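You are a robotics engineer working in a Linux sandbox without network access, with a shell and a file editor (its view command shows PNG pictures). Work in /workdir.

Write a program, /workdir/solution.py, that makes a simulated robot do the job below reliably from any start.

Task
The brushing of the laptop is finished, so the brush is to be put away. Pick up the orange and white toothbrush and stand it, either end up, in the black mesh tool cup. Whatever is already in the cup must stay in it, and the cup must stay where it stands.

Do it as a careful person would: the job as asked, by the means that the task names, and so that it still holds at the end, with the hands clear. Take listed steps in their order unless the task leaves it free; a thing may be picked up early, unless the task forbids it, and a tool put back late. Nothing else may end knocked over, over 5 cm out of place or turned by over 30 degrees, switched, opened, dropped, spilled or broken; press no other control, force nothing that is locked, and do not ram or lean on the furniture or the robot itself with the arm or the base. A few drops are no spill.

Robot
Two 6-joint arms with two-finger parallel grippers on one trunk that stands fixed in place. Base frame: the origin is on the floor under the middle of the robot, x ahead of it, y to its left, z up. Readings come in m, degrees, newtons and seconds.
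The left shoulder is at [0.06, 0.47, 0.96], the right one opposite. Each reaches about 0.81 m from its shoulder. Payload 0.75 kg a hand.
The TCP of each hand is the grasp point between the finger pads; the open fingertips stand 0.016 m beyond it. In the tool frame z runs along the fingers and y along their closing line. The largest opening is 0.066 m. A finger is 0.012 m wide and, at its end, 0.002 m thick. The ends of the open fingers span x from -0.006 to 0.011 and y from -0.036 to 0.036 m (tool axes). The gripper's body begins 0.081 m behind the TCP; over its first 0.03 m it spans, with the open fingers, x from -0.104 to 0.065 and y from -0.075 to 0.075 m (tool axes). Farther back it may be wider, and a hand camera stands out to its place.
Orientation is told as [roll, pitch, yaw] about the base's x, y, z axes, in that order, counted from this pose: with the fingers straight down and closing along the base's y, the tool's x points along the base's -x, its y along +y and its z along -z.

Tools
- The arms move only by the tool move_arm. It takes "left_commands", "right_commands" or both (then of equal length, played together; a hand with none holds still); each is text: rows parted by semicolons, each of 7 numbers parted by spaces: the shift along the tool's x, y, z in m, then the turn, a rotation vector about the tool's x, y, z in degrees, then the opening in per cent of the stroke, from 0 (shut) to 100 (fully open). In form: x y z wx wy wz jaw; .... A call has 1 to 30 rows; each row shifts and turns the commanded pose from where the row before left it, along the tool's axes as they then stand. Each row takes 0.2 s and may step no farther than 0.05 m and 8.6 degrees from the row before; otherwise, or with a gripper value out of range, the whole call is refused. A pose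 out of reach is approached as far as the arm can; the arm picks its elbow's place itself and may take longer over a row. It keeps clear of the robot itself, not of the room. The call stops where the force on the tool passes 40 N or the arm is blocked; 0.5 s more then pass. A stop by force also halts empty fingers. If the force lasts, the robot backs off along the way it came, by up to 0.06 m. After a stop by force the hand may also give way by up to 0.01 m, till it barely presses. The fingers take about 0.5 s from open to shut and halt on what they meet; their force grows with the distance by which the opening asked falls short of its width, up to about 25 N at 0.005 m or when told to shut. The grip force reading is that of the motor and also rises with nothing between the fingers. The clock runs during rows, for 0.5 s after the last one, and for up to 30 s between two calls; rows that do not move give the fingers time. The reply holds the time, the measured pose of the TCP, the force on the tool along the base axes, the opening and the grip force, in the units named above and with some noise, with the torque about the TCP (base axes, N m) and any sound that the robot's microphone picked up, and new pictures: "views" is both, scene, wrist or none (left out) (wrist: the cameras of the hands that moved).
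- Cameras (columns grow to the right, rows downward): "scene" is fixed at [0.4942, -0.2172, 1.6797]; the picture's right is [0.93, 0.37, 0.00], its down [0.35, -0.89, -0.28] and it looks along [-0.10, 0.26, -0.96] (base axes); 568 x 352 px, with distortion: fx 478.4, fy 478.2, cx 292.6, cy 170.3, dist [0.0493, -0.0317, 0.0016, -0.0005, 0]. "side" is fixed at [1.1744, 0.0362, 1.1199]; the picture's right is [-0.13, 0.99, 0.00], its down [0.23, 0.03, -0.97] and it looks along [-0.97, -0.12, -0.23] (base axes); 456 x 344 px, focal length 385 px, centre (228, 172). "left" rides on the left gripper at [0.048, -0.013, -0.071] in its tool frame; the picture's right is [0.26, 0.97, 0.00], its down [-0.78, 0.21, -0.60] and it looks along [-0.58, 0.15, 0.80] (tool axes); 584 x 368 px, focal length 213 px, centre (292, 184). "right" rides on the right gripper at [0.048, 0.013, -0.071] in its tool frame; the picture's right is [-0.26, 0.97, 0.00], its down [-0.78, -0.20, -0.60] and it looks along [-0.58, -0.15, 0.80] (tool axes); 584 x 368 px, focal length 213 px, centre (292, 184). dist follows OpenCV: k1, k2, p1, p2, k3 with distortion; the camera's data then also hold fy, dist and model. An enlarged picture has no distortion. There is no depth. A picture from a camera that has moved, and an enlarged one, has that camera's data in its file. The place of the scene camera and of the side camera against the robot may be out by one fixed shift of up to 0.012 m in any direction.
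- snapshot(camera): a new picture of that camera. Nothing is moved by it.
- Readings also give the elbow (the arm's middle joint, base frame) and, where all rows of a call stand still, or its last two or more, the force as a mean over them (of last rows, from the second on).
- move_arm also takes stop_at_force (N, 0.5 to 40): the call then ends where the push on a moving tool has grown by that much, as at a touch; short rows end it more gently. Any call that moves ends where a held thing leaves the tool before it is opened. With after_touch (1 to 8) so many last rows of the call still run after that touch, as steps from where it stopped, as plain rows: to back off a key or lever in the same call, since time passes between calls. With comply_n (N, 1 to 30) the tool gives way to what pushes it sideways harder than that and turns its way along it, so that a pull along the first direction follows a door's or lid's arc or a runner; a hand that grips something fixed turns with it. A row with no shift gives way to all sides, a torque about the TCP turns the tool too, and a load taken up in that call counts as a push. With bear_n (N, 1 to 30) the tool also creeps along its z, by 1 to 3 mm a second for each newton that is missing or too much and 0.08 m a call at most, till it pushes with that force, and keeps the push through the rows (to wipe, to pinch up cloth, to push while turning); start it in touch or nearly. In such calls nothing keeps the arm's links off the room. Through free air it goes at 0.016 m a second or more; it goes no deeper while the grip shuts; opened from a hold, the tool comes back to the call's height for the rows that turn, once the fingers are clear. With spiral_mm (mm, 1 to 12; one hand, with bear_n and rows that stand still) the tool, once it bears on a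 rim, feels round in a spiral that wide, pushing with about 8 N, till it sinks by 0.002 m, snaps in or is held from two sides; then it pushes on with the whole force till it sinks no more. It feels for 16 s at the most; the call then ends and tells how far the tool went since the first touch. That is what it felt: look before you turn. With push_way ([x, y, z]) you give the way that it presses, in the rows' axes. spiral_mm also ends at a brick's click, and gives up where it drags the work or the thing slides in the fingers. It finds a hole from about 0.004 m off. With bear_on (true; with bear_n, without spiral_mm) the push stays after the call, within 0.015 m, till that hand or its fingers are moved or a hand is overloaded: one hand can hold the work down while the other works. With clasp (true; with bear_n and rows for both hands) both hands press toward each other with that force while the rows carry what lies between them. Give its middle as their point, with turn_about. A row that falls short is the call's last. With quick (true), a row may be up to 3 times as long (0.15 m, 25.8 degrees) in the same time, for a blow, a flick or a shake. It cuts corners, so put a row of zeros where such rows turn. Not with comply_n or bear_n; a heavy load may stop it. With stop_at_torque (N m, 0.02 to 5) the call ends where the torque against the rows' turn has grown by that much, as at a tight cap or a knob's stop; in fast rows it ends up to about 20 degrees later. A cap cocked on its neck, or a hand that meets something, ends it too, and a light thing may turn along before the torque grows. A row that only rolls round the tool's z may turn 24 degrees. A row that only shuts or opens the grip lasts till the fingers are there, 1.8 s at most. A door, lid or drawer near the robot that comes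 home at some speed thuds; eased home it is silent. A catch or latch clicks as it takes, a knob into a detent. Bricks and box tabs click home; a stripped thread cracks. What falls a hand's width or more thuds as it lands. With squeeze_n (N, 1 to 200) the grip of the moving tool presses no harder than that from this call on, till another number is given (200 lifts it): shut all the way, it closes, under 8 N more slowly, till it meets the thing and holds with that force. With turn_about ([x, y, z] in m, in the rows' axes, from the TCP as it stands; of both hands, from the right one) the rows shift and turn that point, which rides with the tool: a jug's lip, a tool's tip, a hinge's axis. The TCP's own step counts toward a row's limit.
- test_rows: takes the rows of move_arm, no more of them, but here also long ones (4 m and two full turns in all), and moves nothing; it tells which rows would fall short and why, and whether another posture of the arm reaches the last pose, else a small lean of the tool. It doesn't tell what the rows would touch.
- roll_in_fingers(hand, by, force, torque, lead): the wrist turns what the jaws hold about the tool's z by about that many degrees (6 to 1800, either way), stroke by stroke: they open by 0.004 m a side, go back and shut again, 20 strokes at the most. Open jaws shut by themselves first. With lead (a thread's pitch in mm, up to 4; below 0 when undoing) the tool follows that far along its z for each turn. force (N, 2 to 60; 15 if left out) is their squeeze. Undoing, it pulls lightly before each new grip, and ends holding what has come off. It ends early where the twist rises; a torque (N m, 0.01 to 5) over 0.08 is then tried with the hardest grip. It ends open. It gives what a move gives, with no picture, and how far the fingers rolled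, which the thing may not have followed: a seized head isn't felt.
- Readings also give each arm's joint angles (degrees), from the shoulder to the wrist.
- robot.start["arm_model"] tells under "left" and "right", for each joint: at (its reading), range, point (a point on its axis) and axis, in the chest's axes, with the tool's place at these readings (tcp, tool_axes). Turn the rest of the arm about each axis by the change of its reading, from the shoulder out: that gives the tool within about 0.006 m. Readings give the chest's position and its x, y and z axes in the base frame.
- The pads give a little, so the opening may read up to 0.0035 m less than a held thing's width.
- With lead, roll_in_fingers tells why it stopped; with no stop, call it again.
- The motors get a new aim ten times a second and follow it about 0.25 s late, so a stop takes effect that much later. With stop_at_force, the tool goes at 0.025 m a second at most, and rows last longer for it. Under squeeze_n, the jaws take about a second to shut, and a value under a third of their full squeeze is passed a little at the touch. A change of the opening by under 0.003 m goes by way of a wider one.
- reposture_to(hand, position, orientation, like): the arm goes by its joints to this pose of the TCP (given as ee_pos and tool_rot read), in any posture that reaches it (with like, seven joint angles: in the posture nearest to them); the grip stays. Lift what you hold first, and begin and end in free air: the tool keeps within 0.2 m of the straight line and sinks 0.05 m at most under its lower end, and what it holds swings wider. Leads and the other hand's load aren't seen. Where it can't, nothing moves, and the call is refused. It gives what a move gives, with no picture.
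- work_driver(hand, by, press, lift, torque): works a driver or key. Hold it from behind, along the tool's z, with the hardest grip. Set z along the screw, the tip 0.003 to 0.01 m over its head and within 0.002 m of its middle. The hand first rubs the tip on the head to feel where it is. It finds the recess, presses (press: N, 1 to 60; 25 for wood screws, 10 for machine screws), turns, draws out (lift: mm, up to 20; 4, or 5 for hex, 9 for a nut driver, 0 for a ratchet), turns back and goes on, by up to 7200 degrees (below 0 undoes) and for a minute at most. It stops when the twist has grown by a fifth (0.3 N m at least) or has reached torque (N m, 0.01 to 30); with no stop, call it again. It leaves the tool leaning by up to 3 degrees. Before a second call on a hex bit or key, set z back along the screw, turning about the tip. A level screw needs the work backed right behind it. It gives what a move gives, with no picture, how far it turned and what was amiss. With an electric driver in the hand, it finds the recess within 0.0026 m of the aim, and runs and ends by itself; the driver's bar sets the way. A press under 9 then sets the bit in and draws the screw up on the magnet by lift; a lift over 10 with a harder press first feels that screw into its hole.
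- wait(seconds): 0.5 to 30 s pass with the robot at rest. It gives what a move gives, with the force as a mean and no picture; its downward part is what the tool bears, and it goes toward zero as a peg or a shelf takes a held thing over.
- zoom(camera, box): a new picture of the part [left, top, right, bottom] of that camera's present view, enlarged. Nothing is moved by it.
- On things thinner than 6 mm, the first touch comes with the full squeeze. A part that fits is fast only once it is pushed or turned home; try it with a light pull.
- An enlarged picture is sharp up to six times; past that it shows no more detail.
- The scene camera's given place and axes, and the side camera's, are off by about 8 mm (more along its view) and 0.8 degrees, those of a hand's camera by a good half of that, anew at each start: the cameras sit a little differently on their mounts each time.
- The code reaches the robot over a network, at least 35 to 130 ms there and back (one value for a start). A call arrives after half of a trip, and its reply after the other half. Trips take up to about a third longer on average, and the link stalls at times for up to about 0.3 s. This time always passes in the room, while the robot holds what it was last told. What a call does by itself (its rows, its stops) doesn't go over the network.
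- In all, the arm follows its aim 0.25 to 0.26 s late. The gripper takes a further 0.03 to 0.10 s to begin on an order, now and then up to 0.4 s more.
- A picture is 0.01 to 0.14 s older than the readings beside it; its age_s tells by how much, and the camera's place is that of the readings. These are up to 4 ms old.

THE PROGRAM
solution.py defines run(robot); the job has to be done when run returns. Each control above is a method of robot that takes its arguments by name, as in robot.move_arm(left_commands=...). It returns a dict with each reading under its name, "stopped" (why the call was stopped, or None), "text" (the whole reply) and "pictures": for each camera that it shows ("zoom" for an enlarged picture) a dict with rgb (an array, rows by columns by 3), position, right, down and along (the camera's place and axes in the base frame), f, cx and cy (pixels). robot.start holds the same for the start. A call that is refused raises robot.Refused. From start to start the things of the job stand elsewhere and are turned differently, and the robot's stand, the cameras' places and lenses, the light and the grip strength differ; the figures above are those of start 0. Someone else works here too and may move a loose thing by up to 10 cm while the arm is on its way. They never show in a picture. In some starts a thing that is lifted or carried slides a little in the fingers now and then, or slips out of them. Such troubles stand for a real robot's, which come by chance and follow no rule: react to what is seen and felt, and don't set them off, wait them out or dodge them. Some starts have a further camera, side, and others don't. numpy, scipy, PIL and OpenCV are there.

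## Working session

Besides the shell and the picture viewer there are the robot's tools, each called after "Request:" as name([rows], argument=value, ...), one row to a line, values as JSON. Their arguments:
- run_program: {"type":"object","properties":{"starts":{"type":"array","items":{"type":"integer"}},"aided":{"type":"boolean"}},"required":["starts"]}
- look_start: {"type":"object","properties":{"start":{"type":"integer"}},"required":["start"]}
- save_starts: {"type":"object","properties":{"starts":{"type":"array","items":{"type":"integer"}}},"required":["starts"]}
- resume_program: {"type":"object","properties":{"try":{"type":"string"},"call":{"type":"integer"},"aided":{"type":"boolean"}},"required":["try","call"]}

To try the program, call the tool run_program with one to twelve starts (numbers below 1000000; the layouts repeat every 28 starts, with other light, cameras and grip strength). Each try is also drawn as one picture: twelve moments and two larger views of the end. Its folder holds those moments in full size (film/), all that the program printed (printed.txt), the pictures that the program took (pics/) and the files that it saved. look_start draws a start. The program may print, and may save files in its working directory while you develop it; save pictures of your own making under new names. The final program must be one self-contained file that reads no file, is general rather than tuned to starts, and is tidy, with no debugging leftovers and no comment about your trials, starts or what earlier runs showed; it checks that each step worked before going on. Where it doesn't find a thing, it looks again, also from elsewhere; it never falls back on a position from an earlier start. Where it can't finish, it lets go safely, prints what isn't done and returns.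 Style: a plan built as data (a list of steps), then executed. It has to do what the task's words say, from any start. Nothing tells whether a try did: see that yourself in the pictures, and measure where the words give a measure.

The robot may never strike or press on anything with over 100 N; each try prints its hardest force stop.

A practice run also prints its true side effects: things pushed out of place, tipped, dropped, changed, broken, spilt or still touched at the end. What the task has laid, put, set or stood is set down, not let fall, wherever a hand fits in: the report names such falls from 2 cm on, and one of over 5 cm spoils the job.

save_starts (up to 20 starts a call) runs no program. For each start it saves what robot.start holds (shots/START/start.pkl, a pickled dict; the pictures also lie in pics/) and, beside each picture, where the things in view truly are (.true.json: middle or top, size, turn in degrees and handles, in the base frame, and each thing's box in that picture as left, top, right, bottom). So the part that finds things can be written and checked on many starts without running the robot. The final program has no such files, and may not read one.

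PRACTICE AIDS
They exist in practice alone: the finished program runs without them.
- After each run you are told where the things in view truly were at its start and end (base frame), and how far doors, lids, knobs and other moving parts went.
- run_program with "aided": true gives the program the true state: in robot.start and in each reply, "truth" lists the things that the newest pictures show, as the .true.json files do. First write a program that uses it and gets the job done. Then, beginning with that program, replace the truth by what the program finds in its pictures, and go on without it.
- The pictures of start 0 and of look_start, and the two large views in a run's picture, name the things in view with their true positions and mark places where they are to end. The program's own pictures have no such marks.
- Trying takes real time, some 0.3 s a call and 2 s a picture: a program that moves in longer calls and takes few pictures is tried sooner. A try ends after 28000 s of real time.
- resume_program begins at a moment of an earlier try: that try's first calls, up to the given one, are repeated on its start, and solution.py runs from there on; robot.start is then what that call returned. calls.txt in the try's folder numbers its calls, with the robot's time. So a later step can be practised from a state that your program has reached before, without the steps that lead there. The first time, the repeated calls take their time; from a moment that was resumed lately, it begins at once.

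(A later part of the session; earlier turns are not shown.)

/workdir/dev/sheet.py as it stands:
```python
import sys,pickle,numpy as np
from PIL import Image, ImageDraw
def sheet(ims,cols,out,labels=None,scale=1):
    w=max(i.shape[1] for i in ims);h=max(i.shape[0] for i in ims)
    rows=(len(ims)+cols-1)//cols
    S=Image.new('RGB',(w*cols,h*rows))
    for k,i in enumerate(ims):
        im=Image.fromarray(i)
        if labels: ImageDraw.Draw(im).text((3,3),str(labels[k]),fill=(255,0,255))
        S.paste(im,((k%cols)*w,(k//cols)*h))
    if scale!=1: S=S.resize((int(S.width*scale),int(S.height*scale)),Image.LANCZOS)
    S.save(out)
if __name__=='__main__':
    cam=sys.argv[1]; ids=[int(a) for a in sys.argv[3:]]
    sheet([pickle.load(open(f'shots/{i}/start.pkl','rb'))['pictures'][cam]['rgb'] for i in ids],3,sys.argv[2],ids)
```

```bash
cd /workdir && python3 dev/summ.py runs/011_*; python3 dev/replay.py runs/011_start15 -v | sed -n '/pinch it/,$p' | cut -c1-118 | sed 's/ C (.*//'
```

```text
011_start15  calls 61 cup events [] release(foot,drop) (0, 8) in hand (59, 58, 67) stops 0 0
011_start19  calls 54 cup events [] release(foot,drop) (2, 2) in hand (44, 44, 54) stops 0 0
011_start20  calls 56 cup events [] release(foot,drop) (2, 5) in hand (64, 63, 67) stops 0 0
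011_start36  calls 55 cup events [] release(foot,drop) (0, 8) in hand (61, 61, 73) stops 0 0
 13 pinch it  l n= 5 [530.  -7. 813.] F [-15  23   4] w 0.036 B ([0.588, -0.006, 0.777], 14.0, 83, 0.767)
 14 pinch it  l n= 2 [530.  -5. 810.] F [ 3 -5  5] w 0.036 B ([0.588, -0.006, 0.777], 14.0, 83, 0.767)
 15 pinch it  l n= 1 [529.  -4. 805.] F [-11  16   6] w 0.036 B ([0.588, -0.006, 0.777], 14.0, 83, 0.767)
 16 pinch it  l n= 2 [531.  -6. 806.] F [-12  15   6] w 0.036 B ([0.588, -0.006, 0.777], 14.0, 83, 0.767)
 17 pinch it  l n= 1 [531.  -6. 802.] F [-12  15   6] w 0.036 B ([0.588, -0.006, 0.777], 14.0, 83, 0.767)
 18 pinch it  l n= 2 [530.  -5. 798.] F [ 4 -5  5] w 0.036 B ([0.588, -0.006, 0.777], 14.0, 83, 0.767)
 19 pinch it  l n= 2 [531.  -6. 797.] F [-1  1  6] w 0.036 B ([0.588, -0.006, 0.777], 14.0, 83, 0.767)
 20 pinch it  l n= 1 [530.  -6. 796.] F [-6  7  6] w 0.036 B ([0.588, -0.006, 0.777], 14.0, 83, 0.767)
 21 pinch it  l n= 1 [531.  -6. 792.] F [-9 11  8] w 0.036 B ([0.588, -0.006, 0.777], 14.0, 83, 0.767)
 22 pinch it  l n= 2 [531.  -6. 792.] F [  6 -11   7] w 0.0358 B ([0.588, -0.006, 0.777], 14.0, 83, 0.767)
 23 pinch it  l n= 2 [531.  -6. 792.] F [-15  20  11] w 0.036 B ([0.588, -0.006, 0.777], 14.0, 83, 0.767)
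 24 pinch it  l n= 1 [531.  -6. 792.] F [-6 11  5] w 0.0353 B ([0.588, -0.006, 0.777], 14.0, 83, 0.767)
 25 pinch it  l n= 4 [531.  -5. 790.] F [-4  5  4] w 0.0181 B ([0.588, -0.006, 0.777], 14.0, 83, 0.767)
 26 pinch it  l n= 1 [531.  -5. 789.] F [-12  16   7] w 0.0182 B ([0.588, -0.006, 0.777], 14.0, 83, 0.767)
 27 pinch it  l n= 1 [531.  -6. 789.] F [-8  8  7] w 0.0181 B ([0.588, -0.006, 0.777], 14.0, 83, 0.767)
 28 pinch it  l n= 1 [531.  -6. 789.] F [-4  3  8] w 0.0181 B ([0.588, -0.006, 0.777], 14.0, 83, 0.767)
 29 pinch it  l n= 1 [531.  -7. 789.] F [-16  19  14] w 0.0186 B ([0.588, -0.006, 0.777], 14.0, 83, 0.767)
 30 pinch it  l n= 1 [531.  -6. 789.] F [-6  8  5] w 0.0182 B ([0.588, -0.006, 0.777], 14.0, 83, 0.767)
 31 pinch it  l n= 1 [531.  -6. 789.] F [ 17 -24  -1] w 0.0177 B ([0.588, -0.006, 0.777], 14.0, 83, 0.767)
 32 pinch it  l n= 4 [531.  -5. 788.] F [ 3 -3  1] w 0.0106 B ([0.588, -0.006, 0.777], 14.0, 83, 0.767)
 33 lift it   l n=17 [530.  -5. 958.] F [ 0  1 -8] w 0.0106 B ([0.588, -0.003, 0.949], 16.0, 83, 0.939)
 35 turn the  l n=17 [ 464.  -96. 1074.] F [ 12 -17   2] w 0.0106 B ([0.487, -0.12, 1.019], -14.0, 71, 0.926)
   [36] held match 0.79 dpinch [-12.  -2.   0.] dtip [ 8. -6.  8.] tip [ 0.525 -0.117  0.938]
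   way [-0.94   0.342  0.   ] axis [-0.448  0.099  0.889] toolz [ 0.432 -0.714 -0.552] shift [-0.009  0.001  0.   ]
 37 aim its t l n= 1 [ 463.  -95. 1078.] F [ 22 -27   7] w 0.0106 B ([0.486, -0.119, 1.022], -16.0, 71, 0.929)
 38 aim its t l n= 5 [ 456.  -92. 1046.] F [ 18 -25   3] w 0.0106 B ([0.479, -0.117, 0.992], -17.0, 71, 0.899)
   [39] held match 0.85 dpinch [ 3. -2.  0.] dtip [-5.  0. -5.] tip [ 0.514 -0.114  0.908]
 40 lean it t l n= 5 [ 479.  -94. 1063.] F [-20  24  -9] w 0.0106 B ([0.497, -0.119, 1.005], -28.0, 77, 0.911)
   [41] held match 0.83 dpinch [0. 1. 0.] dtip [0. 1. 0.] tip [ 0.521 -0.118  0.919]
   way [-0.94   0.342  0.   ] axis [-0.275  0.1    0.956] toolz [ 0.348 -0.726 -0.593] shift [-0.005  0.001  0.   ]
 42 guide the l n=12 [ 479.  -93. 1005.] F [ 6 -7  5] w 0.0106 B ([0.494, -0.117, 0.946], -29.0, 79, 0.851)
 43 guide the l n= 2 [ 483.  -93. 1007.] F [-19  21  -5] w 0.0106 B ([0.499, -0.117, 0.948], -29.0, 79, 0.853)
   [44] held match 0.82 dpinch [1. 1. 0.] dtip [2. 0. 0.] tip [ 0.524 -0.116  0.862]
 45 set it on l n= 9 [488. -95. 946.] F [-1  1  4] w 0.0106 B ([0.504, -0.119, 0.886], -27.0, 78, 0.791)
 46 set it on l n= 1 [488. -96. 939.] F [-7  7  3] w 0.0106 B ([0.503, -0.119, 0.88], -27.0, 78, 0.784)
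 47 set it on l n= 2 [488. -97. 938.] F [-17  16   1] w 0.0106 B ([0.503, -0.12, 0.879], -28.0, 78, 0.784)
 48 set it on l n= 2 [489. -96. 936.] F [ 0 -1  4] w 0.0106 B ([0.505, -0.12, 0.877], -27.0, 78, 0.782)
 49 set it on l n= 1 [489. -96. 931.] F [-4  4  3] w 0.0106 B ([0.504, -0.119, 0.871], -27.0, 78, 0.776)
 50 set it on l n= 1 [489. -96. 927.] F [-4  6  4] w 0.0106 B ([0.505, -0.12, 0.867], -27.0, 78, 0.772)
 51 set it on l n= 1 [490. -97. 926.] F [ 4 -4  6] w 0.0106 B ([0.505, -0.12, 0.867], -27.0, 78, 0.772)
 52 set it on l n= 1 [490. -96. 924.] F [0 0 6] w 0.0106 B ([0.505, -0.12, 0.865], -27.0, 78, 0.77)
 53 set it on l n= 1 [490. -97. 924.] F [ 3 -2  6] w 0.0106 B ([0.506, -0.121, 0.865], -28.0, 78, 0.77)
 54 set it on l n= 1 [490. -98. 924.] F [ 2 -2  7] w 0.0106 B ([0.506, -0.122, 0.865], -27.0, 78, 0.77)
 55 set it on l n= 1 [490. -99. 923.] F [0 1 9] w 0.0103 B ([0.506, -0.122, 0.865], -26.0, 78, 0.77)
 56 set it on l n= 1 [489. -99. 923.] F [-11  12   1] w 0.0104 B ([0.505, -0.122, 0.865], -25.0, 77, 0.77)
 57 let go an l n= 4 [488. -99. 924.] F [ 0 -1  0] w 0.0332 B ([0.511, -0.117, 0.857], -36.0, 82, 0.769)
 58 let go an l n= 5 [490. -99. 930.] F [-1  1 -8] w 0.0332 B ([0.511, -0.117, 0.857], -36.0, 82, 0.769)
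 59 let go an l n=12 [ 456.  -33. 1013.] F [ 15 -17  -1] w 0.0332 B ([0.511, -0.117, 0.857], -36.0, 82, 0.769)
 60 let go an l n=19 [ 280.  330. 1081.] F [10 -7  6] w 0.0332 B ([0.511, -0.117, 0.857], -36.0, 82, 0.769)
   [61] standing 0.66
The toothbrush stands in the cup.
```

Request:
run_program(starts=[1001,2022,3047,4108,5133,6194,7219,8240])

```text
start 1001: the program ran to its end; ended at 72 s after 59 calls; force stops 0; side effects: none; picture: runs/012_start1001/film.png
truly, at the start (base frame, m): orange toothbrush middle [0.571, -0.022, 0.777], turned -2.0 degrees; mesh tool cup middle [0.53, -0.13, 0.82], turned -90.0 degrees; teal precision screwdriver middle [0.524, -0.146, 0.84], turned -98.0 degrees; grey precision screwdriver middle [0.54, -0.123, 0.83], turned -143.0 degrees; wad of old tape middle [0.519, -0.211, 0.775]; right click key middle [0.491, 0.227, 0.787], slid to -0.0 (shut 0.0, open 0.001); right arrow key middle [0.547, 0.105, 0.787], slid to -0.0 (shut 0.0, open 0.001); down arrow key middle [0.548, 0.126, 0.787], slid to -0.0 (shut 0.0, open 0.001); left arrow key middle [0.548, 0.146, 0.787], slid to -0.0 (shut 0.0, open 0.001); page down key middle [0.559, 0.105, 0.787], slid to -0.0 (shut 0.0, open 0.001); up arrow key middle [0.56, 0.125, 0.787], slid to -0.0 (shut 0.0, open 0.001); touchpad middle [0.518, 0.246, 0.787], slid to -0.0 (shut 0.0, open 0.001); page up key middle [0.56, 0.146, 0.787], slid to -0.0 (shut 0.0, open 0.001); right ctrl key middle [0.558, 0.165, 0.787], slid to -0.0 (shut 0.0, open 0.001); menu key middle [0.559, 0.183, 0.787], slid to -0.0 (shut 0.0, open 0.001); right shift key middle [0.575, 0.119, 0.787], slid to -0.0 (shut 0.0, open 0.001)
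truly, at the end (base frame, m): orange toothbrush middle [0.512, -0.113, 0.856], turned -40.0 degrees; mesh tool cup middle [0.53, -0.13, 0.82], turned -90.0 degrees; teal precision screwdriver middle [0.524, -0.146, 0.839], turned -98.0 degrees; right click key middle [0.491, 0.227, 0.787], slid to -0.0 (shut 0.0, open 0.001); touchpad middle [0.518, 0.246, 0.787], slid to -0.0 (shut 0.0, open 0.001); wad of old tape middle [0.5, -0.48, 0.775]; wad of old tape middle [0.519, -0.211, 0.775]; fn key middle [0.562, 0.329, 0.787], slid to -0.0 (shut 0.0, open 0.001); home key middle [0.562, 0.314, 0.787], slid to -0.0 (shut 0.0, open 0.001); left ctrl key middle [0.562, 0.348, 0.787], slid to -0.0 (shut 0.0, open 0.001); left alt key middle [0.561, 0.297, 0.787], slid to -0.0 (shut 0.0, open 0.001); grey precision screwdriver middle [0.541, -0.123, 0.83], turned -142.0 degrees; space key middle [0.56, 0.248, 0.787], slid to -0.0 (shut 0.0, open 0.001); letter z key middle [0.579, 0.319, 0.787], slid to -0.0 (shut 0.0, open 0.001); left shift key middle [0.58, 0.343, 0.787], slid to -0.0 (shut 0.0, open 0.001); letter x key middle [0.579, 0.3, 0.787], slid to -0.0 (shut 0.0, open 0.001)
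truly, parts that move: right click key slides from 0 (shut) to 1 (open) mm: -0 at the start, -0 to -0 on the way, -0 at the end; right arrow key slides from 0 (shut) to 1 (open) mm: -0 at the start, -0 to -0 on the way, -0 at the end; down arrow key slides from 0 (shut) to 1 (open) mm: -0 at the start, -0 to -0 on the way, -0 at the end; left arrow key slides from 0 (shut) to 1 (open) mm: -0 at the start, -0 to -0 on the way, -0 at the end; page down key slides from 0 (shut) to 1 (open) mm: -0 at the start, -0 to -0 on the way, -0 at the end; up arrow key slides from 0 (shut) to 1 (open) mm: -0 at the start, -0 to -0 on the way, -0 at the end; touchpad slides from 0 (shut) to 1 (open) mm: -0 at the start, -0 to -0 on the way, -0 at the end; page up key slides from 0 (shut) to 1 (open) mm: -0 at the start, -0 to -0 on the way, -0 at the end
The toothbrush stands in the cup.

start 2022: the program ran to its end; ended at 80 s after 60 calls; force stops 0; side effects: none; picture: runs/012_start2022/film.png
truly, at the start (base frame, m): orange toothbrush middle [0.592, -0.011, 0.777], turned 31.0 degrees; mesh tool cup middle [0.58, -0.13, 0.82], turned -90.0 degrees; teal precision screwdriver middle [0.574, -0.146, 0.84], turned -98.0 degrees; grey precision screwdriver middle [0.59, -0.123, 0.83], turned -143.0 degrees; right click key middle [0.54, 0.227, 0.787], slid to -0.0 (shut 0.0, open 0.001); wad of old tape middle [0.569, -0.211, 0.775]; right arrow key middle [0.597, 0.106, 0.787], slid to -0.0 (shut 0.0, open 0.001); down arrow key middle [0.598, 0.126, 0.787], slid to -0.0 (shut 0.0, open 0.001); touchpad middle [0.568, 0.246, 0.787], slid to -0.0 (shut 0.0, open 0.001); left arrow key middle [0.598, 0.146, 0.787], slid to -0.0 (shut 0.0, open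 0.001); page down key middle [0.609, 0.105, 0.787], slid to -0.0 (shut 0.0, open 0.001); up arrow key middle [0.61, 0.125, 0.787], slid to -0.0 (shut 0.0, open 0.001); page up key middle [0.61, 0.146, 0.787], slid to -0.0 (shut 0.0, open 0.001); right ctrl key middle [0.608, 0.165, 0.787], slid to -0.0 (shut 0.0, open 0.001)
truly, at the end (base frame, m): orange toothbrush middle [0.559, -0.124, 0.855], turned -5.0 degrees; mesh tool cup middle [0.58, -0.13, 0.82], turned -90.0 degrees; teal precision screwdriver middle [0.574, -0.146, 0.839], turned -97.0 degrees; right click key middle [0.54, 0.227, 0.787], slid to -0.0 (shut 0.0, open 0.001); touchpad middle [0.568, 0.246, 0.787], slid to -0.0 (shut 0.0, open 0.001); wad of old tape middle [0.55, -0.48, 0.775]; wad of old tape middle [0.569, -0.211, 0.775]; fn key middle [0.612, 0.329, 0.787], slid to -0.0 (shut 0.0, open 0.001); home key middle [0.612, 0.314, 0.787], slid to -0.0 (shut 0.0, open 0.001); left ctrl key middle [0.612, 0.348, 0.787], slid to -0.0 (shut 0.0, open 0.001); grey precision screwdriver middle [0.591, -0.123, 0.83], turned -141.0 degrees; left alt key middle [0.611, 0.297, 0.787], slid to -0.0 (shut 0.0, open 0.001)
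truly, parts that move: right click key slides from 0 (shut) to 1 (open) mm: -0 at the start, -0 to -0 on the way, -0 at the end; right arrow key slides from 0 (shut) to 1 (open) mm: -0 at the start, -0 to -0 on the way, -0 at the end; down arrow key slides from 0 (shut) to 1 (open) mm: -0 at the start, -0 to -0 on the way, -0 at the end; touchpad slides from 0 (shut) to 1 (open) mm: -0 at the start, -0 to -0 on the way, -0 at the end; left arrow key slides from 0 (shut) to 1 (open) mm: -0 at the start, -0 to -0 on the way, -0 at the end; page down key slides from 0 (shut) to 1 (open) mm: -0 at the start, -0 to -0 on the way, -0 at the end; up arrow key slides from 0 (shut) to 1 (open) mm: -0 at the start, -0 to -0 on the way, -0 at the end; page up key slides from 0 (shut) to 1 (open) mm: -0 at the start, -0 to -0 on the way, -0 at the end
The toothbrush stands in the cup.

start 3047: the program ran to its end; ended at 82 s after 54 calls; force stops 0; side effects: none; picture: runs/012_start3047/film.png
truly, at the start (base frame, m): orange toothbrush middle [0.593, -0.026, 0.777], turned 0.0 degrees; mesh tool cup middle [0.58, -0.13, 0.82], turned -90.0 degrees; teal precision screwdriver middle [0.574, -0.146, 0.84], turned -98.0 degrees; grey precision screwdriver middle [0.59, -0.123, 0.83], turned -143.0 degrees; wad of old tape middle [0.569, -0.211, 0.775]; right click key middle [0.541, 0.227, 0.787], slid to -0.0 (shut 0.0, open 0.001); right arrow key middle [0.597, 0.105, 0.787], slid to -0.0 (shut 0.0, open 0.001); down arrow key middle [0.598, 0.126, 0.787], slid to -0.0 (shut 0.0, open 0.001); touchpad middle [0.568, 0.246, 0.787], slid to -0.0 (shut 0.0, open 0.001); page down key middle [0.609, 0.105, 0.787], slid to -0.0 (shut 0.0, open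 0.001)
truly, at the end (base frame, m): orange toothbrush middle [0.554, -0.123, 0.857], turned -19.0 degrees; mesh tool cup middle [0.58, -0.13, 0.82], turned -90.0 degrees; teal precision screwdriver middle [0.574, -0.146, 0.839], turned -99.0 degrees; right click key middle [0.541, 0.227, 0.787], slid to -0.0 (shut 0.0, open 0.001); touchpad middle [0.568, 0.246, 0.787], slid to -0.0 (shut 0.0, open 0.001); wad of old tape middle [0.55, -0.48, 0.775]; wad of old tape middle [0.569, -0.211, 0.775]; grey precision screwdriver middle [0.592, -0.123, 0.831], turned -142.0 degrees
truly, parts that move: right click key slides from 0 (shut) to 1 (open) mm: -0 at the start, -0 to -0 on the way, -0 at the end; right arrow key slides from 0 (shut) to 1 (open) mm: -0 at the start, -0 to -0 on the way, -0 at the end; down arrow key slides from 0 (shut) to 1 (open) mm: -0 at the start, -0 to -0 on the way, -0 at the end; touchpad slides from 0 (shut) to 1 (open) mm: -0 at the start, -0 to -0 on the way, -0 at the end; page down key slides from 0 (shut) to 1 (open) mm: -0 at the start, -0 to -0 on the way, -0 at the end; row of bristles turns from -55 (shut) to 55 (open) degrees: -0 at the start, -0 to -0 on the way, -0 at the end; row of bristles turns from -55 (shut) to 55 (open) degrees: -0 at the start, -0 to -0 on the way, -0 at the end; row of bristles turns from -55 (shut) to 55 (open) degrees: -0 at the start, -0 to -0 on the way, -0 at the end
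The toothbrush stands in the cup.

start 4108: the program ran to its end; ended at 95 s after 64 calls; force stops 0; side effects: none; picture: runs/012_start4108/film.png
truly, at the start (base frame, m): orange toothbrush middle [0.554, -0.002, 0.777], turned 172.0 degrees; mesh tool cup middle [0.53, -0.13, 0.82], turned -90.0 degrees; teal precision screwdriver middle [0.524, -0.146, 0.84], turned -98.0 degrees; grey precision screwdriver middle [0.54, -0.123, 0.83], turned -143.0 degrees; wad of old tape middle [0.519, -0.211, 0.775]; right click key middle [0.49, 0.227, 0.787], slid to -0.0 (shut 0.0, open 0.001); right arrow key middle [0.547, 0.106, 0.787], slid to -0.0 (shut 0.0, open 0.001); down arrow key middle [0.548, 0.126, 0.787], slid to -0.0 (shut 0.0, open 0.001); left arrow key middle [0.548, 0.146, 0.787], slid to -0.0 (shut 0.0, open 0.001); page down key middle [0.559, 0.105, 0.787], slid to -0.0 (shut 0.0, open 0.001); up arrow key middle [0.56, 0.125, 0.787], slid to -0.0 (shut 0.0, open 0.001); page up key middle [0.56, 0.146, 0.787], slid to -0.0 (shut 0.0, open 0.001); right ctrl key middle [0.558, 0.165, 0.787], slid to -0.0 (shut 0.0, open 0.001); touchpad middle [0.518, 0.246, 0.787], slid to -0.0 (shut 0.0, open 0.001); right shift key middle [0.575, 0.119, 0.787], slid to -0.0 (shut 0.0, open 0.001); menu key middle [0.559, 0.183, 0.787], slid to -0.0 (shut 0.0, open 0.001)
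truly, at the end (base frame, m): orange toothbrush middle [0.501, -0.123, 0.86], turned 159.0 degrees; mesh tool cup middle [0.53, -0.13, 0.82], turned -90.0 degrees; row of bristles middle [0.468, -0.109, 0.944], turned to 0.0 degrees (shut -55.0, open 55.0); row of bristles middle [0.469, -0.11, 0.941], turned to 0.0 degrees (shut -55.0, open 55.0); row of bristles middle [0.471, -0.11, 0.939], turned to 0.0 degrees (shut -55.0, open 55.0); row of bristles middle [0.472, -0.111, 0.936], turned to 0.0 degrees (shut -55.0, open 55.0); row of bristles middle [0.473, -0.111, 0.933], turned to 0.0 degrees (shut -55.0, open 55.0); row of bristles middle [0.474, -0.111, 0.93], turned to 0.0 degrees (shut -55.0, open 55.0); row of bristles middle [0.475, -0.112, 0.928], turned to 0.0 degrees (shut -55.0, open 55.0); row of bristles middle [0.476, -0.112, 0.925], turned to 0.0 degrees (shut -55.0, open 55.0); row of bristles middle [0.478, -0.113, 0.922], turned to 0.0 degrees (shut -55.0, open 55.0); teal precision screwdriver middle [0.524, -0.146, 0.84], turned -98.0 degrees; right click key middle [0.49, 0.227, 0.787], slid to -0.0 (shut 0.0, open 0.001); touchpad middle [0.518, 0.246, 0.787], slid to -0.0 (shut 0.0, open 0.001); fn key middle [0.562, 0.329, 0.787], slid to -0.0 (shut 0.0, open 0.001); home key middle [0.562, 0.314, 0.787], slid to -0.0 (shut 0.0, open 0.001)
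truly, parts that move: right click key slides from 0 (shut) to 1 (open) mm: -0 at the start, -0 to -0 on the way, -0 at the end; right arrow key slides from 0 (shut) to 1 (open) mm: -0 at the start, -0 to -0 on the way, -0 at the end; down arrow key slides from 0 (shut) to 1 (open) mm: -0 at the start, -0 to -0 on the way, -0 at the end; left arrow key slides from 0 (shut) to 1 (open) mm: -0 at the start, -0 to -0 on the way, -0 at the end; page down key slides from 0 (shut) to 1 (open) mm: -0 at the start, -0 to -0 on the way, -0 at the end; up arrow key slides from 0 (shut) to 1 (open) mm: -0 at the start, -0 to -0 on the way, -0 at the end; page up key slides from 0 (shut) to 1 (open) mm: -0 at the start, -0 to -0 on the way, -0 at the end; right ctrl key slides from 0 (shut) to 1 (open) mm: -0 at the start, -0 to -0 on the way, -0 at the end
Could not centre the fingers on it: the brush is no longer where it was.
The toothbrush stands in the cup.

start 5133: the program ran to its end; ended at 81 s after 60 calls; force stops 0; side effects: none; picture: runs/012_start5133/film.png
truly, at the start (base frame, m): orange toothbrush middle [0.574, -0.023, 0.777], turned -1.0 degrees; mesh tool cup middle [0.53, -0.13, 0.82], turned -90.0 degrees; teal precision screwdriver middle [0.524, -0.146, 0.84], turned -98.0 degrees; grey precision screwdriver middle [0.54, -0.123, 0.83], turned -143.0 degrees; wad of old tape middle [0.519, -0.211, 0.775]; right click key middle [0.491, 0.227, 0.787], slid to -0.0 (shut 0.0, open 0.001); right arrow key middle [0.547, 0.105, 0.787], slid to -0.0 (shut 0.0, open 0.001); down arrow key middle [0.548, 0.126, 0.787], slid to -0.0 (shut 0.0, open 0.001); left arrow key middle [0.548, 0.146, 0.787], slid to -0.0 (shut 0.0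, open 0.001); page down key middle [0.559, 0.105, 0.787], slid to -0.0 (shut 0.0, open 0.001); up arrow key middle [0.56, 0.125, 0.787], slid to -0.0 (shut 0.0, open 0.001); page up key middle [0.56, 0.146, 0.787], slid to -0.0 (shut 0.0, open 0.001); touchpad middle [0.518, 0.246, 0.787], slid to -0.0 (shut 0.0, open 0.001); right ctrl key middle [0.558, 0.165, 0.787], slid to -0.0 (shut 0.0, open 0.001); menu key middle [0.559, 0.183, 0.787], slid to -0.0 (shut 0.0, open 0.001); right shift key middle [0.575, 0.119, 0.787], slid to -0.0 (shut 0.0, open 0.001)
truly, at the end (base frame, m): orange toothbrush middle [0.51, -0.116, 0.857], turned -22.0 degrees; mesh tool cup middle [0.53, -0.13, 0.82], turned -90.0 degrees; teal precision screwdriver middle [0.524, -0.146, 0.84], turned -98.0 degrees; right click key middle [0.491, 0.227, 0.787], slid to -0.0 (shut 0.0, open 0.001); touchpad middle [0.518, 0.246, 0.787], slid to -0.0 (shut 0.0, open 0.001); wad of old tape middle [0.5, -0.48, 0.775]; wad of old tape middle [0.519, -0.211, 0.775]; home key middle [0.562, 0.314, 0.787], slid to -0.0 (shut 0.0, open 0.001); grey precision screwdriver middle [0.541, -0.123, 0.83], turned -142.0 degrees; fn key middle [0.562, 0.329, 0.787], slid to -0.0 (shut 0.0, open 0.001); left alt key middle [0.561, 0.297, 0.787], slid to -0.0 (shut 0.0, open 0.001); left ctrl key middle [0.562, 0.348, 0.787], slid to -0.0 (shut 0.0, open 0.001); space key middle [0.56, 0.248, 0.787], slid to -0.0 (shut 0.0, open 0.001); letter z key middle [0.579, 0.319, 0.787], slid to -0.0 (shut 0.0, open 0.001); letter x key middle [0.579, 0.3, 0.787], slid to -0.0 (shut 0.0, open 0.001); left shift key middle [0.58, 0.343, 0.787], slid to -0.0 (shut 0.0, open 0.001)
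truly, parts that move: right click key slides from 0 (shut) to 1 (open) mm: -0 at the start, -0 to -0 on the way, -0 at the end; right arrow key slides from 0 (shut) to 1 (open) mm: -0 at the start, -0 to -0 on the way, -0 at the end; down arrow key slides from 0 (shut) to 1 (open) mm: -0 at the start, -0 to -0 on the way, -0 at the end; left arrow key slides from 0 (shut) to 1 (open) mm: -0 at the start, -0 to -0 on the way, -0 at the end; page down key slides from 0 (shut) to 1 (open) mm: -0 at the start, -0 to -0 on the way, -0 at the end; up arrow key slides from 0 (shut) to 1 (open) mm: -0 at the start, -0 to -0 on the way, -0 at the end; page up key slides from 0 (shut) to 1 (open) mm: -0 at the start, -0 to -0 on the way, -0 at the end; touchpad slides from 0 (shut) to 1 (open) mm: -0 at the start, -0 to -0 on the way, -0 at the end
The toothbrush stands in the cup.

start 6194: the program ran to its end; ended at 77 s after 62 calls; force stops 0; side effects: none; picture: runs/012_start6194/film.png
truly, at the start (base frame, m): orange toothbrush middle [0.592, -0.011, 0.777], turned 31.0 degrees; mesh tool cup middle [0.58, -0.13, 0.82], turned -90.0 degrees; teal precision screwdriver middle [0.574, -0.146, 0.84], turned -98.0 degrees; grey precision screwdriver middle [0.59, -0.123, 0.83], turned -143.0 degrees; wad of old tape middle [0.569, -0.211, 0.775]; right click key middle [0.54, 0.227, 0.787], slid to -0.0 (shut 0.0, open 0.001); right arrow key middle [0.597, 0.106, 0.787], slid to -0.0 (shut 0.0, open 0.001)
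truly, at the end (base frame, m): orange toothbrush middle [0.559, -0.119, 0.856], turned -34.0 degrees; mesh tool cup middle [0.58, -0.13, 0.82], turned -90.0 degrees; teal precision screwdriver middle [0.575, -0.145, 0.839], turned -96.0 degrees; right click key middle [0.54, 0.227, 0.787], slid to -0.0 (shut 0.0, open 0.001); touchpad middle [0.568, 0.246, 0.787], slid to -0.0 (shut 0.0, open 0.001); wad of old tape middle [0.55, -0.48, 0.775]; wad of old tape middle [0.569, -0.211, 0.775]; grey precision screwdriver middle [0.592, -0.122, 0.831], turned -141.0 degrees
truly, parts that move: right click key slides from 0 (shut) to 1 (open) mm: -0 at the start, -0 to -0 on the way, -0 at the end; right arrow key slides from 0 (shut) to 1 (open) mm: -0 at the start, -0 to -0 on the way, -0 at the end; touchpad slides from 0 (shut) to 1 (open) mm: -0 at the start, -0 to -0 on the way, -0 at the end; space key slides from 0 (shut) to 1 (open) mm: -0 at the start, -0 to -0 on the way, -0 at the end; row of bristles turns from -55 (shut) to 55 (open) degrees: -0 at the start, -0 to -0 on the way, -0 at the end; row of bristles turns from -55 (shut) to 55 (open) degrees: -0 at the start, -0 to -0 on the way, -0 at the end; row of bristles turns from -55 (shut) to 55 (open) degrees: -0 at the start, -0 to -0 on the way, -0 at the end; row of bristles turns from -55 (shut) to 55 (open) degrees: -0 at the start, -0 to -0 on the way, -0 at the end
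The toothbrush stands in the cup.

start 7219: the program ran to its end; ended at 68 s after 50 calls; force stops 0; side effects: none; picture: runs/012_start7219/film.png
truly, at the start (base frame, m): orange toothbrush middle [0.593, -0.026, 0.777], turned 0.0 degrees; mesh tool cup middle [0.58, -0.13, 0.82], turned -90.0 degrees; teal precision screwdriver middle [0.574, -0.146, 0.84], turned -98.0 degrees; grey precision screwdriver middle [0.59, -0.123, 0.83], turned -143.0 degrees; wad of old tape middle [0.569, -0.211, 0.775]; right click key middle [0.54, 0.227, 0.787], slid to -0.0 (shut 0.0, open 0.001); right arrow key middle [0.597, 0.106, 0.787], slid to -0.0 (shut 0.0, open 0.001); down arrow key middle [0.598, 0.126, 0.787], slid to -0.0 (shut 0.0, open 0.001); left arrow key middle [0.598, 0.146, 0.787], slid to -0.0 (shut 0.0, open 0.001); touchpad middle [0.568, 0.246, 0.787], slid to -0.0 (shut 0.0, open 0.001); page down key middle [0.609, 0.105, 0.787], slid to -0.0 (shut 0.0, open 0.001); up arrow key middle [0.61, 0.125, 0.787], slid to -0.0 (shut 0.0, open 0.001); page up key middle [0.61, 0.146, 0.787], slid to -0.0 (shut 0.0, open 0.001); right ctrl key middle [0.608, 0.165, 0.787], slid to -0.0 (shut 0.0, open 0.001)
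truly, at the end (base frame, m): orange toothbrush middle [0.556, -0.122, 0.857], turned -12.0 degrees; mesh tool cup middle [0.58, -0.13, 0.82], turned -90.0 degrees; teal precision screwdriver middle [0.574, -0.146, 0.84], turned -98.0 degrees; right click key middle [0.54, 0.227, 0.787], slid to -0.0 (shut 0.0, open 0.001); touchpad middle [0.568, 0.246, 0.787], slid to -0.0 (shut 0.0, open 0.001); wad of old tape middle [0.55, -0.48, 0.775]; wad of old tape middle [0.569, -0.211, 0.775]; fn key middle [0.612, 0.329, 0.787], slid to -0.0 (shut 0.0, open 0.001); left ctrl key middle [0.612, 0.348, 0.787], slid to -0.0 (shut 0.0, open 0.001); home key middle [0.612, 0.314, 0.787], slid to -0.0 (shut 0.0, open 0.001); left alt key middle [0.611, 0.297, 0.787], slid to -0.0 (shut 0.0, open 0.001); grey precision screwdriver middle [0.591, -0.123, 0.83], turned -142.0 degrees
truly, parts that move: right click key slides from 0 (shut) to 1 (open) mm: -0 at the start, -0 to -0 on the way, -0 at the end; right arrow key slides from 0 (shut) to 1 (open) mm: -0 at the start, -0 to -0 on the way, -0 at the end; down arrow key slides from 0 (shut) to 1 (open) mm: -0 at the start, -0 to -0 on the way, -0 at the end; left arrow key slides from 0 (shut) to 1 (open) mm: -0 at the start, -0 to -0 on the way, -0 at the end; touchpad slides from 0 (shut) to 1 (open) mm: -0 at the start, -0 to -0 on the way, -0 at the end; page down key slides from 0 (shut) to 1 (open) mm: -0 at the start, -0 to -0 on the way, -0 at the end; up arrow key slides from 0 (shut) to 1 (open) mm: -0 at the start, -0 to -0 on the way, -0 at the end; page up key slides from 0 (shut) to 1 (open) mm: -0 at the start, -0 to -0 on the way, -0 at the end
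The toothbrush stands in the cup.

start 8240: the program ran to its end; ended at 79 s after 59 calls; force stops 0; side effects: none; picture: runs/012_start8240/film.png
truly, at the start (base frame, m): orange toothbrush middle [0.582, 0.047, 0.777], turned 8.0 degrees; mesh tool cup middle [0.58, -0.08, 0.82], turned -90.0 degrees; teal precision screwdriver middle [0.574, -0.096, 0.84], turned -98.0 degrees; grey precision screwdriver middle [0.59, -0.073, 0.83], turned -143.0 degrees; right arrow key middle [0.597, 0.155, 0.787], slid to -0.0 (shut 0.0, open 0.001); right click key middle [0.541, 0.277, 0.787], slid to -0.0 (shut 0.0, open 0.001); page down key middle [0.609, 0.155, 0.787], slid to -0.0 (shut 0.0, open 0.001); wad of old tape middle [0.569, -0.161, 0.775]; right shift key middle [0.625, 0.169, 0.787], slid to -0.0 (shut 0.0, open 0.001); touchpad middle [0.568, 0.296, 0.787], slid to -0.0 (shut 0.0, open 0.001)
truly, at the end (base frame, m): orange toothbrush middle [0.557, -0.073, 0.856], turned -25.0 degrees; mesh tool cup middle [0.58, -0.08, 0.82], turned -90.0 degrees; right click key middle [0.541, 0.277, 0.787], slid to -0.0 (shut 0.0, open 0.001); touchpad middle [0.568, 0.296, 0.787], slid to -0.0 (shut 0.0, open 0.001); wad of old tape middle [0.55, -0.43, 0.775]; teal precision screwdriver middle [0.575, -0.095, 0.839], turned -98.0 degrees; ink pad middle [0.445, -0.58, 0.76], turned -90.0 degrees; space key middle [0.61, 0.298, 0.787], slid to -0.0 (shut 0.0, open 0.001); right alt key middle [0.609, 0.249, 0.787], slid to -0.0 (shut 0.0, open 0.001)
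truly, parts that move: right arrow key slides from 0 (shut) to 1 (open) mm: -0 at the start, -0 to -0 on the way, -0 at the end; right click key slides from 0 (shut) to 1 (open) mm: -0 at the start, -0 to -0 on the way, -0 at the end; page down key slides from 0 (shut) to 1 (open) mm: -0 at the start, -0 to -0 on the way, -0 at the end; right shift key slides from 0 (shut) to 1 (open) mm: -0 at the start, -0 to -0 on the way, -0 at the end; touchpad slides from 0 (shut) to 1 (open) mm: -0 at the start, -0 to -0 on the way, -0 at the end; space key slides from 0 (shut) to 1 (open) mm: -0 at the start, -0 to -0 on the way, -0 at the end; row of bristles turns from -55 (shut) to 55 (open) degrees: -0 at the start, -0 to -0 on the way, -0 at the end; row of bristles turns from -55 (shut) to 55 (open) degrees: -0 at the start, -0 to -0 on the way, -0 at the end
The toothbrush stands in the cup.
```

```bash
cd /workdir; ls; ls runs | tail -20; wc -l dev/main.py; python3 dev/replay.py runs/012_start4108 -v 2>&1 | tail -60
```

```text
dev
pics
runs
shots
solution.py
start0
009_start67
009_start73
010_start14
010_start15
010_start16
010_start17
010_start18
010_start36
011_start15
011_start19
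011_start20
011_start36
012_start1001
012_start2022
012_start3047
012_start4108
012_start5133
012_start6194
012_start7219
012_start8240
1047 dev/main.py
  6 reach for l n=23 [396.   4. 871.] F [-6 14  3] w 0.0359 B None C None  
   grip left (29, False, np.float64(45.0), np.float64(0.0), 55)
   [7] wrist match 0.19 [  0.567  -0.016 171.5     0.   ] d [3. 7.]
Could not centre the fingers on it: the brush is no longer where it was.
  8 clear the l n=13 [333.   7. 959.] F [ 1 -1 -8] w 0.0359 B None C None  
  9 clear the l n=21 [ 280.  330. 1084.] F [10 -6  5] w 0.0359 B None C None  
 13 reach for l n=23 [390.   9. 870.] F [-6 14  3] w 0.0359 B None C None  
   grip left (29, False, np.float64(45.0), np.float64(0.0), 55)
   [14] wrist match 0.63 [  0.551  -0.012 172.5     0.   ] d [-13.  10.]
 16 centre th l n= 6 [432.   1. 835.] F [-8 15  4] w 0.0359 B None C None  
   [17] wrist match 0.68 [  0.548  -0.011 173.      0.   ] d [-3.  1.]
 18 centre th l n= 4 [456.   4. 814.] F [-9 16  5] w 0.0359 B None C None  
   [19] wrist match 0.70 [  0.55   -0.011 171.5     0.   ] d [ 1. -1.]
 20 pinch it  l n= 5 [491.   5. 810.] F [-12  16   6] w 0.0359 B None C None  
 21 pinch it  l n= 1 [491.   5. 806.] F [-10  15   5] w 0.0359 B None C None  
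 22 pinch it  l n= 1 [492.   4. 804.] F [-11  16   4] w 0.0359 B None C None  
 23 pinch it  l n= 1 [493.   4. 801.] F [-6  8  5] w 0.0359 B None C None  
 24 pinch it  l n= 1 [492.   4. 798.] F [-6  8  5] w 0.0359 B None C None  
 25 pinch it  l n= 1 [492.   4. 795.] F [-7  7  5] w 0.0359 B None C None  
 26 pinch it  l n= 1 [492.   5. 792.] F [-9 14  6] w 0.0359 B None C None  
 27 pinch it  l n= 1 [493.   4. 789.] F [-8 11  7] w 0.0359 B None C None  
 28 pinch it  l n= 1 [493.   3. 789.] F [0 0 5] w 0.0359 B None C None  
 29 pinch it  l n= 1 [494.   3. 789.] F [-15  18  10] w 0.0357 B None C None  
 30 pinch it  l n= 1 [494.   2. 789.] F [-5  7  4] w 0.0359 B None C None  
 31 pinch it  l n= 1 [494.   2. 789.] F [ 2 -4  2] w 0.0357 B None C None  
 32 pinch it  l n= 4 [493.   3. 788.] F [  6 -10   1] w 0.0052 B None C None  
 33 lift it   l n=17 [491.   5. 964.] F [ 1 -3 -8] w 0.0052 B None C None  
 35 turn the  l n=30 [ 453.  -89. 1177.] F [ -7  16 -10] w 0.0052 B None C None  
 36 turn the  l n= 6 [ 463. -114. 1077.] F [ 2 -4  7] w 0.0052 B None C None  
   [37] held match 0.72 dpinch [2. 5. 0.] dtip [-4. -3. -2.] tip [ 0.527 -0.142  0.933]
   way [-0.94   0.342  0.   ] axis [-0.283  0.125  0.951] toolz [ 0.637 -0.603 -0.479] shift [ 0.016 -0.006  0.   ]
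 38 aim its t l n= 2 [ 464. -118. 1079.] F [-14  25  -8] w 0.0052 B None C None  
 39 aim its t l n= 5 [ 464. -114. 1046.] F [ 15 -28   3] w 0.0052 B None C None  
   [40] held match 0.72 dpinch [ 1. -2.  0.] dtip [ 1. -1. -1.] tip [ 0.53  -0.143  0.902]
 41 lean it t l n= 3 [ 465. -116. 1055.] F [ 0 -4 -6] w 0.0052 B None C None  
   [42] held match 0.72 dpinch [-7.  0.  0.] dtip [-2.  0.  1.] tip [ 0.53  -0.145  0.912]
   way [-0.94   0.342  0.   ] axis [-0.305  0.099  0.947] toolz [ 0.613 -0.612 -0.499] shift [ 0.011 -0.007  0.   ]
 43 guide the l n=10 [ 466. -114. 1011.] F [ 1 -3  6] w 0.0052 B None C None  
   [44] held match 0.73 dpinch [ 6. -3.  0.] dtip [ 1. -1. -2.] tip [ 0.533 -0.143  0.866]
 45 set it on l n= 8 [ 473. -119.  948.] F [-1  0  6] w 0.0052 B None C None  
 46 set it on l n= 1 [ 475. -120.  947.] F [ 0 -1  5] w 0.0052 B None C None  
 47 set it on l n= 1 [ 475. -119.  942.] F [ 0 -2  5] w 0.0052 B None C None  
 48 set it on l n= 1 [ 475. -119.  938.] F [-3  3  4] w 0.0052 B None C None  
 49 set it on l n= 1 [ 476. -119.  936.] F [-1 -2  4] w 0.0052 B None C None  
 50 set it on l n= 1 [ 476. -118.  933.] F [ 1 -3  5] w 0.0052 B None C None  
 51 set it on l n= 1 [ 476. -118.  929.] F [-1  0  5] w 0.0052 B None C None  
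 52 set it on l n= 1 [ 476. -118.  927.] F [ 1 -2  4] w 0.0052 B None C None  
 53 set it on l n= 1 [ 475. -118.  923.] F [-1  2  5] w 0.0052 B None C None  
 54 set it on l n= 1 [ 475. -119.  921.] F [ 1 -2  6] w 0.0052 B None C None  
 55 set it on l n= 1 [ 475. -119.  919.] F [ 1 -3  6] w 0.0052 B None C None  
 56 set it on l n= 1 [ 475. -119.  919.] F [ 1 -3  7] w 0.0052 B None C None  
 57 set it on l n= 1 [ 474. -120.  918.] F [-3  3  9] w 0.0052 B None C None  
 58 set it on l n= 1 [ 474. -120.  918.] F [-4 10  5] w 0.0052 B None C None  
 59 let go an l n= 4 [ 473. -119.  914.] F [-4 12  4] w 0.0331 B None C None  
 60 let go an l n= 5 [ 473. -121.  926.] F [ 1 -1 -9] w 0.0331 B None C None  
 61 let go an l n=12 [417. -66. 997.] F [ 10 -15  -5] w 0.0331 B None C None  
 62 let go an l n=30 [ 333.  299. 1072.] F [ 7 -7  1] w 0.0331 B None C None  
 63 let go an l n= 5 [ 280.  332. 1083.] F [ 9 -7  4] w 0.0331 B None C None  
   [64] standing 0.71
The toothbrush stands in the cup.
```

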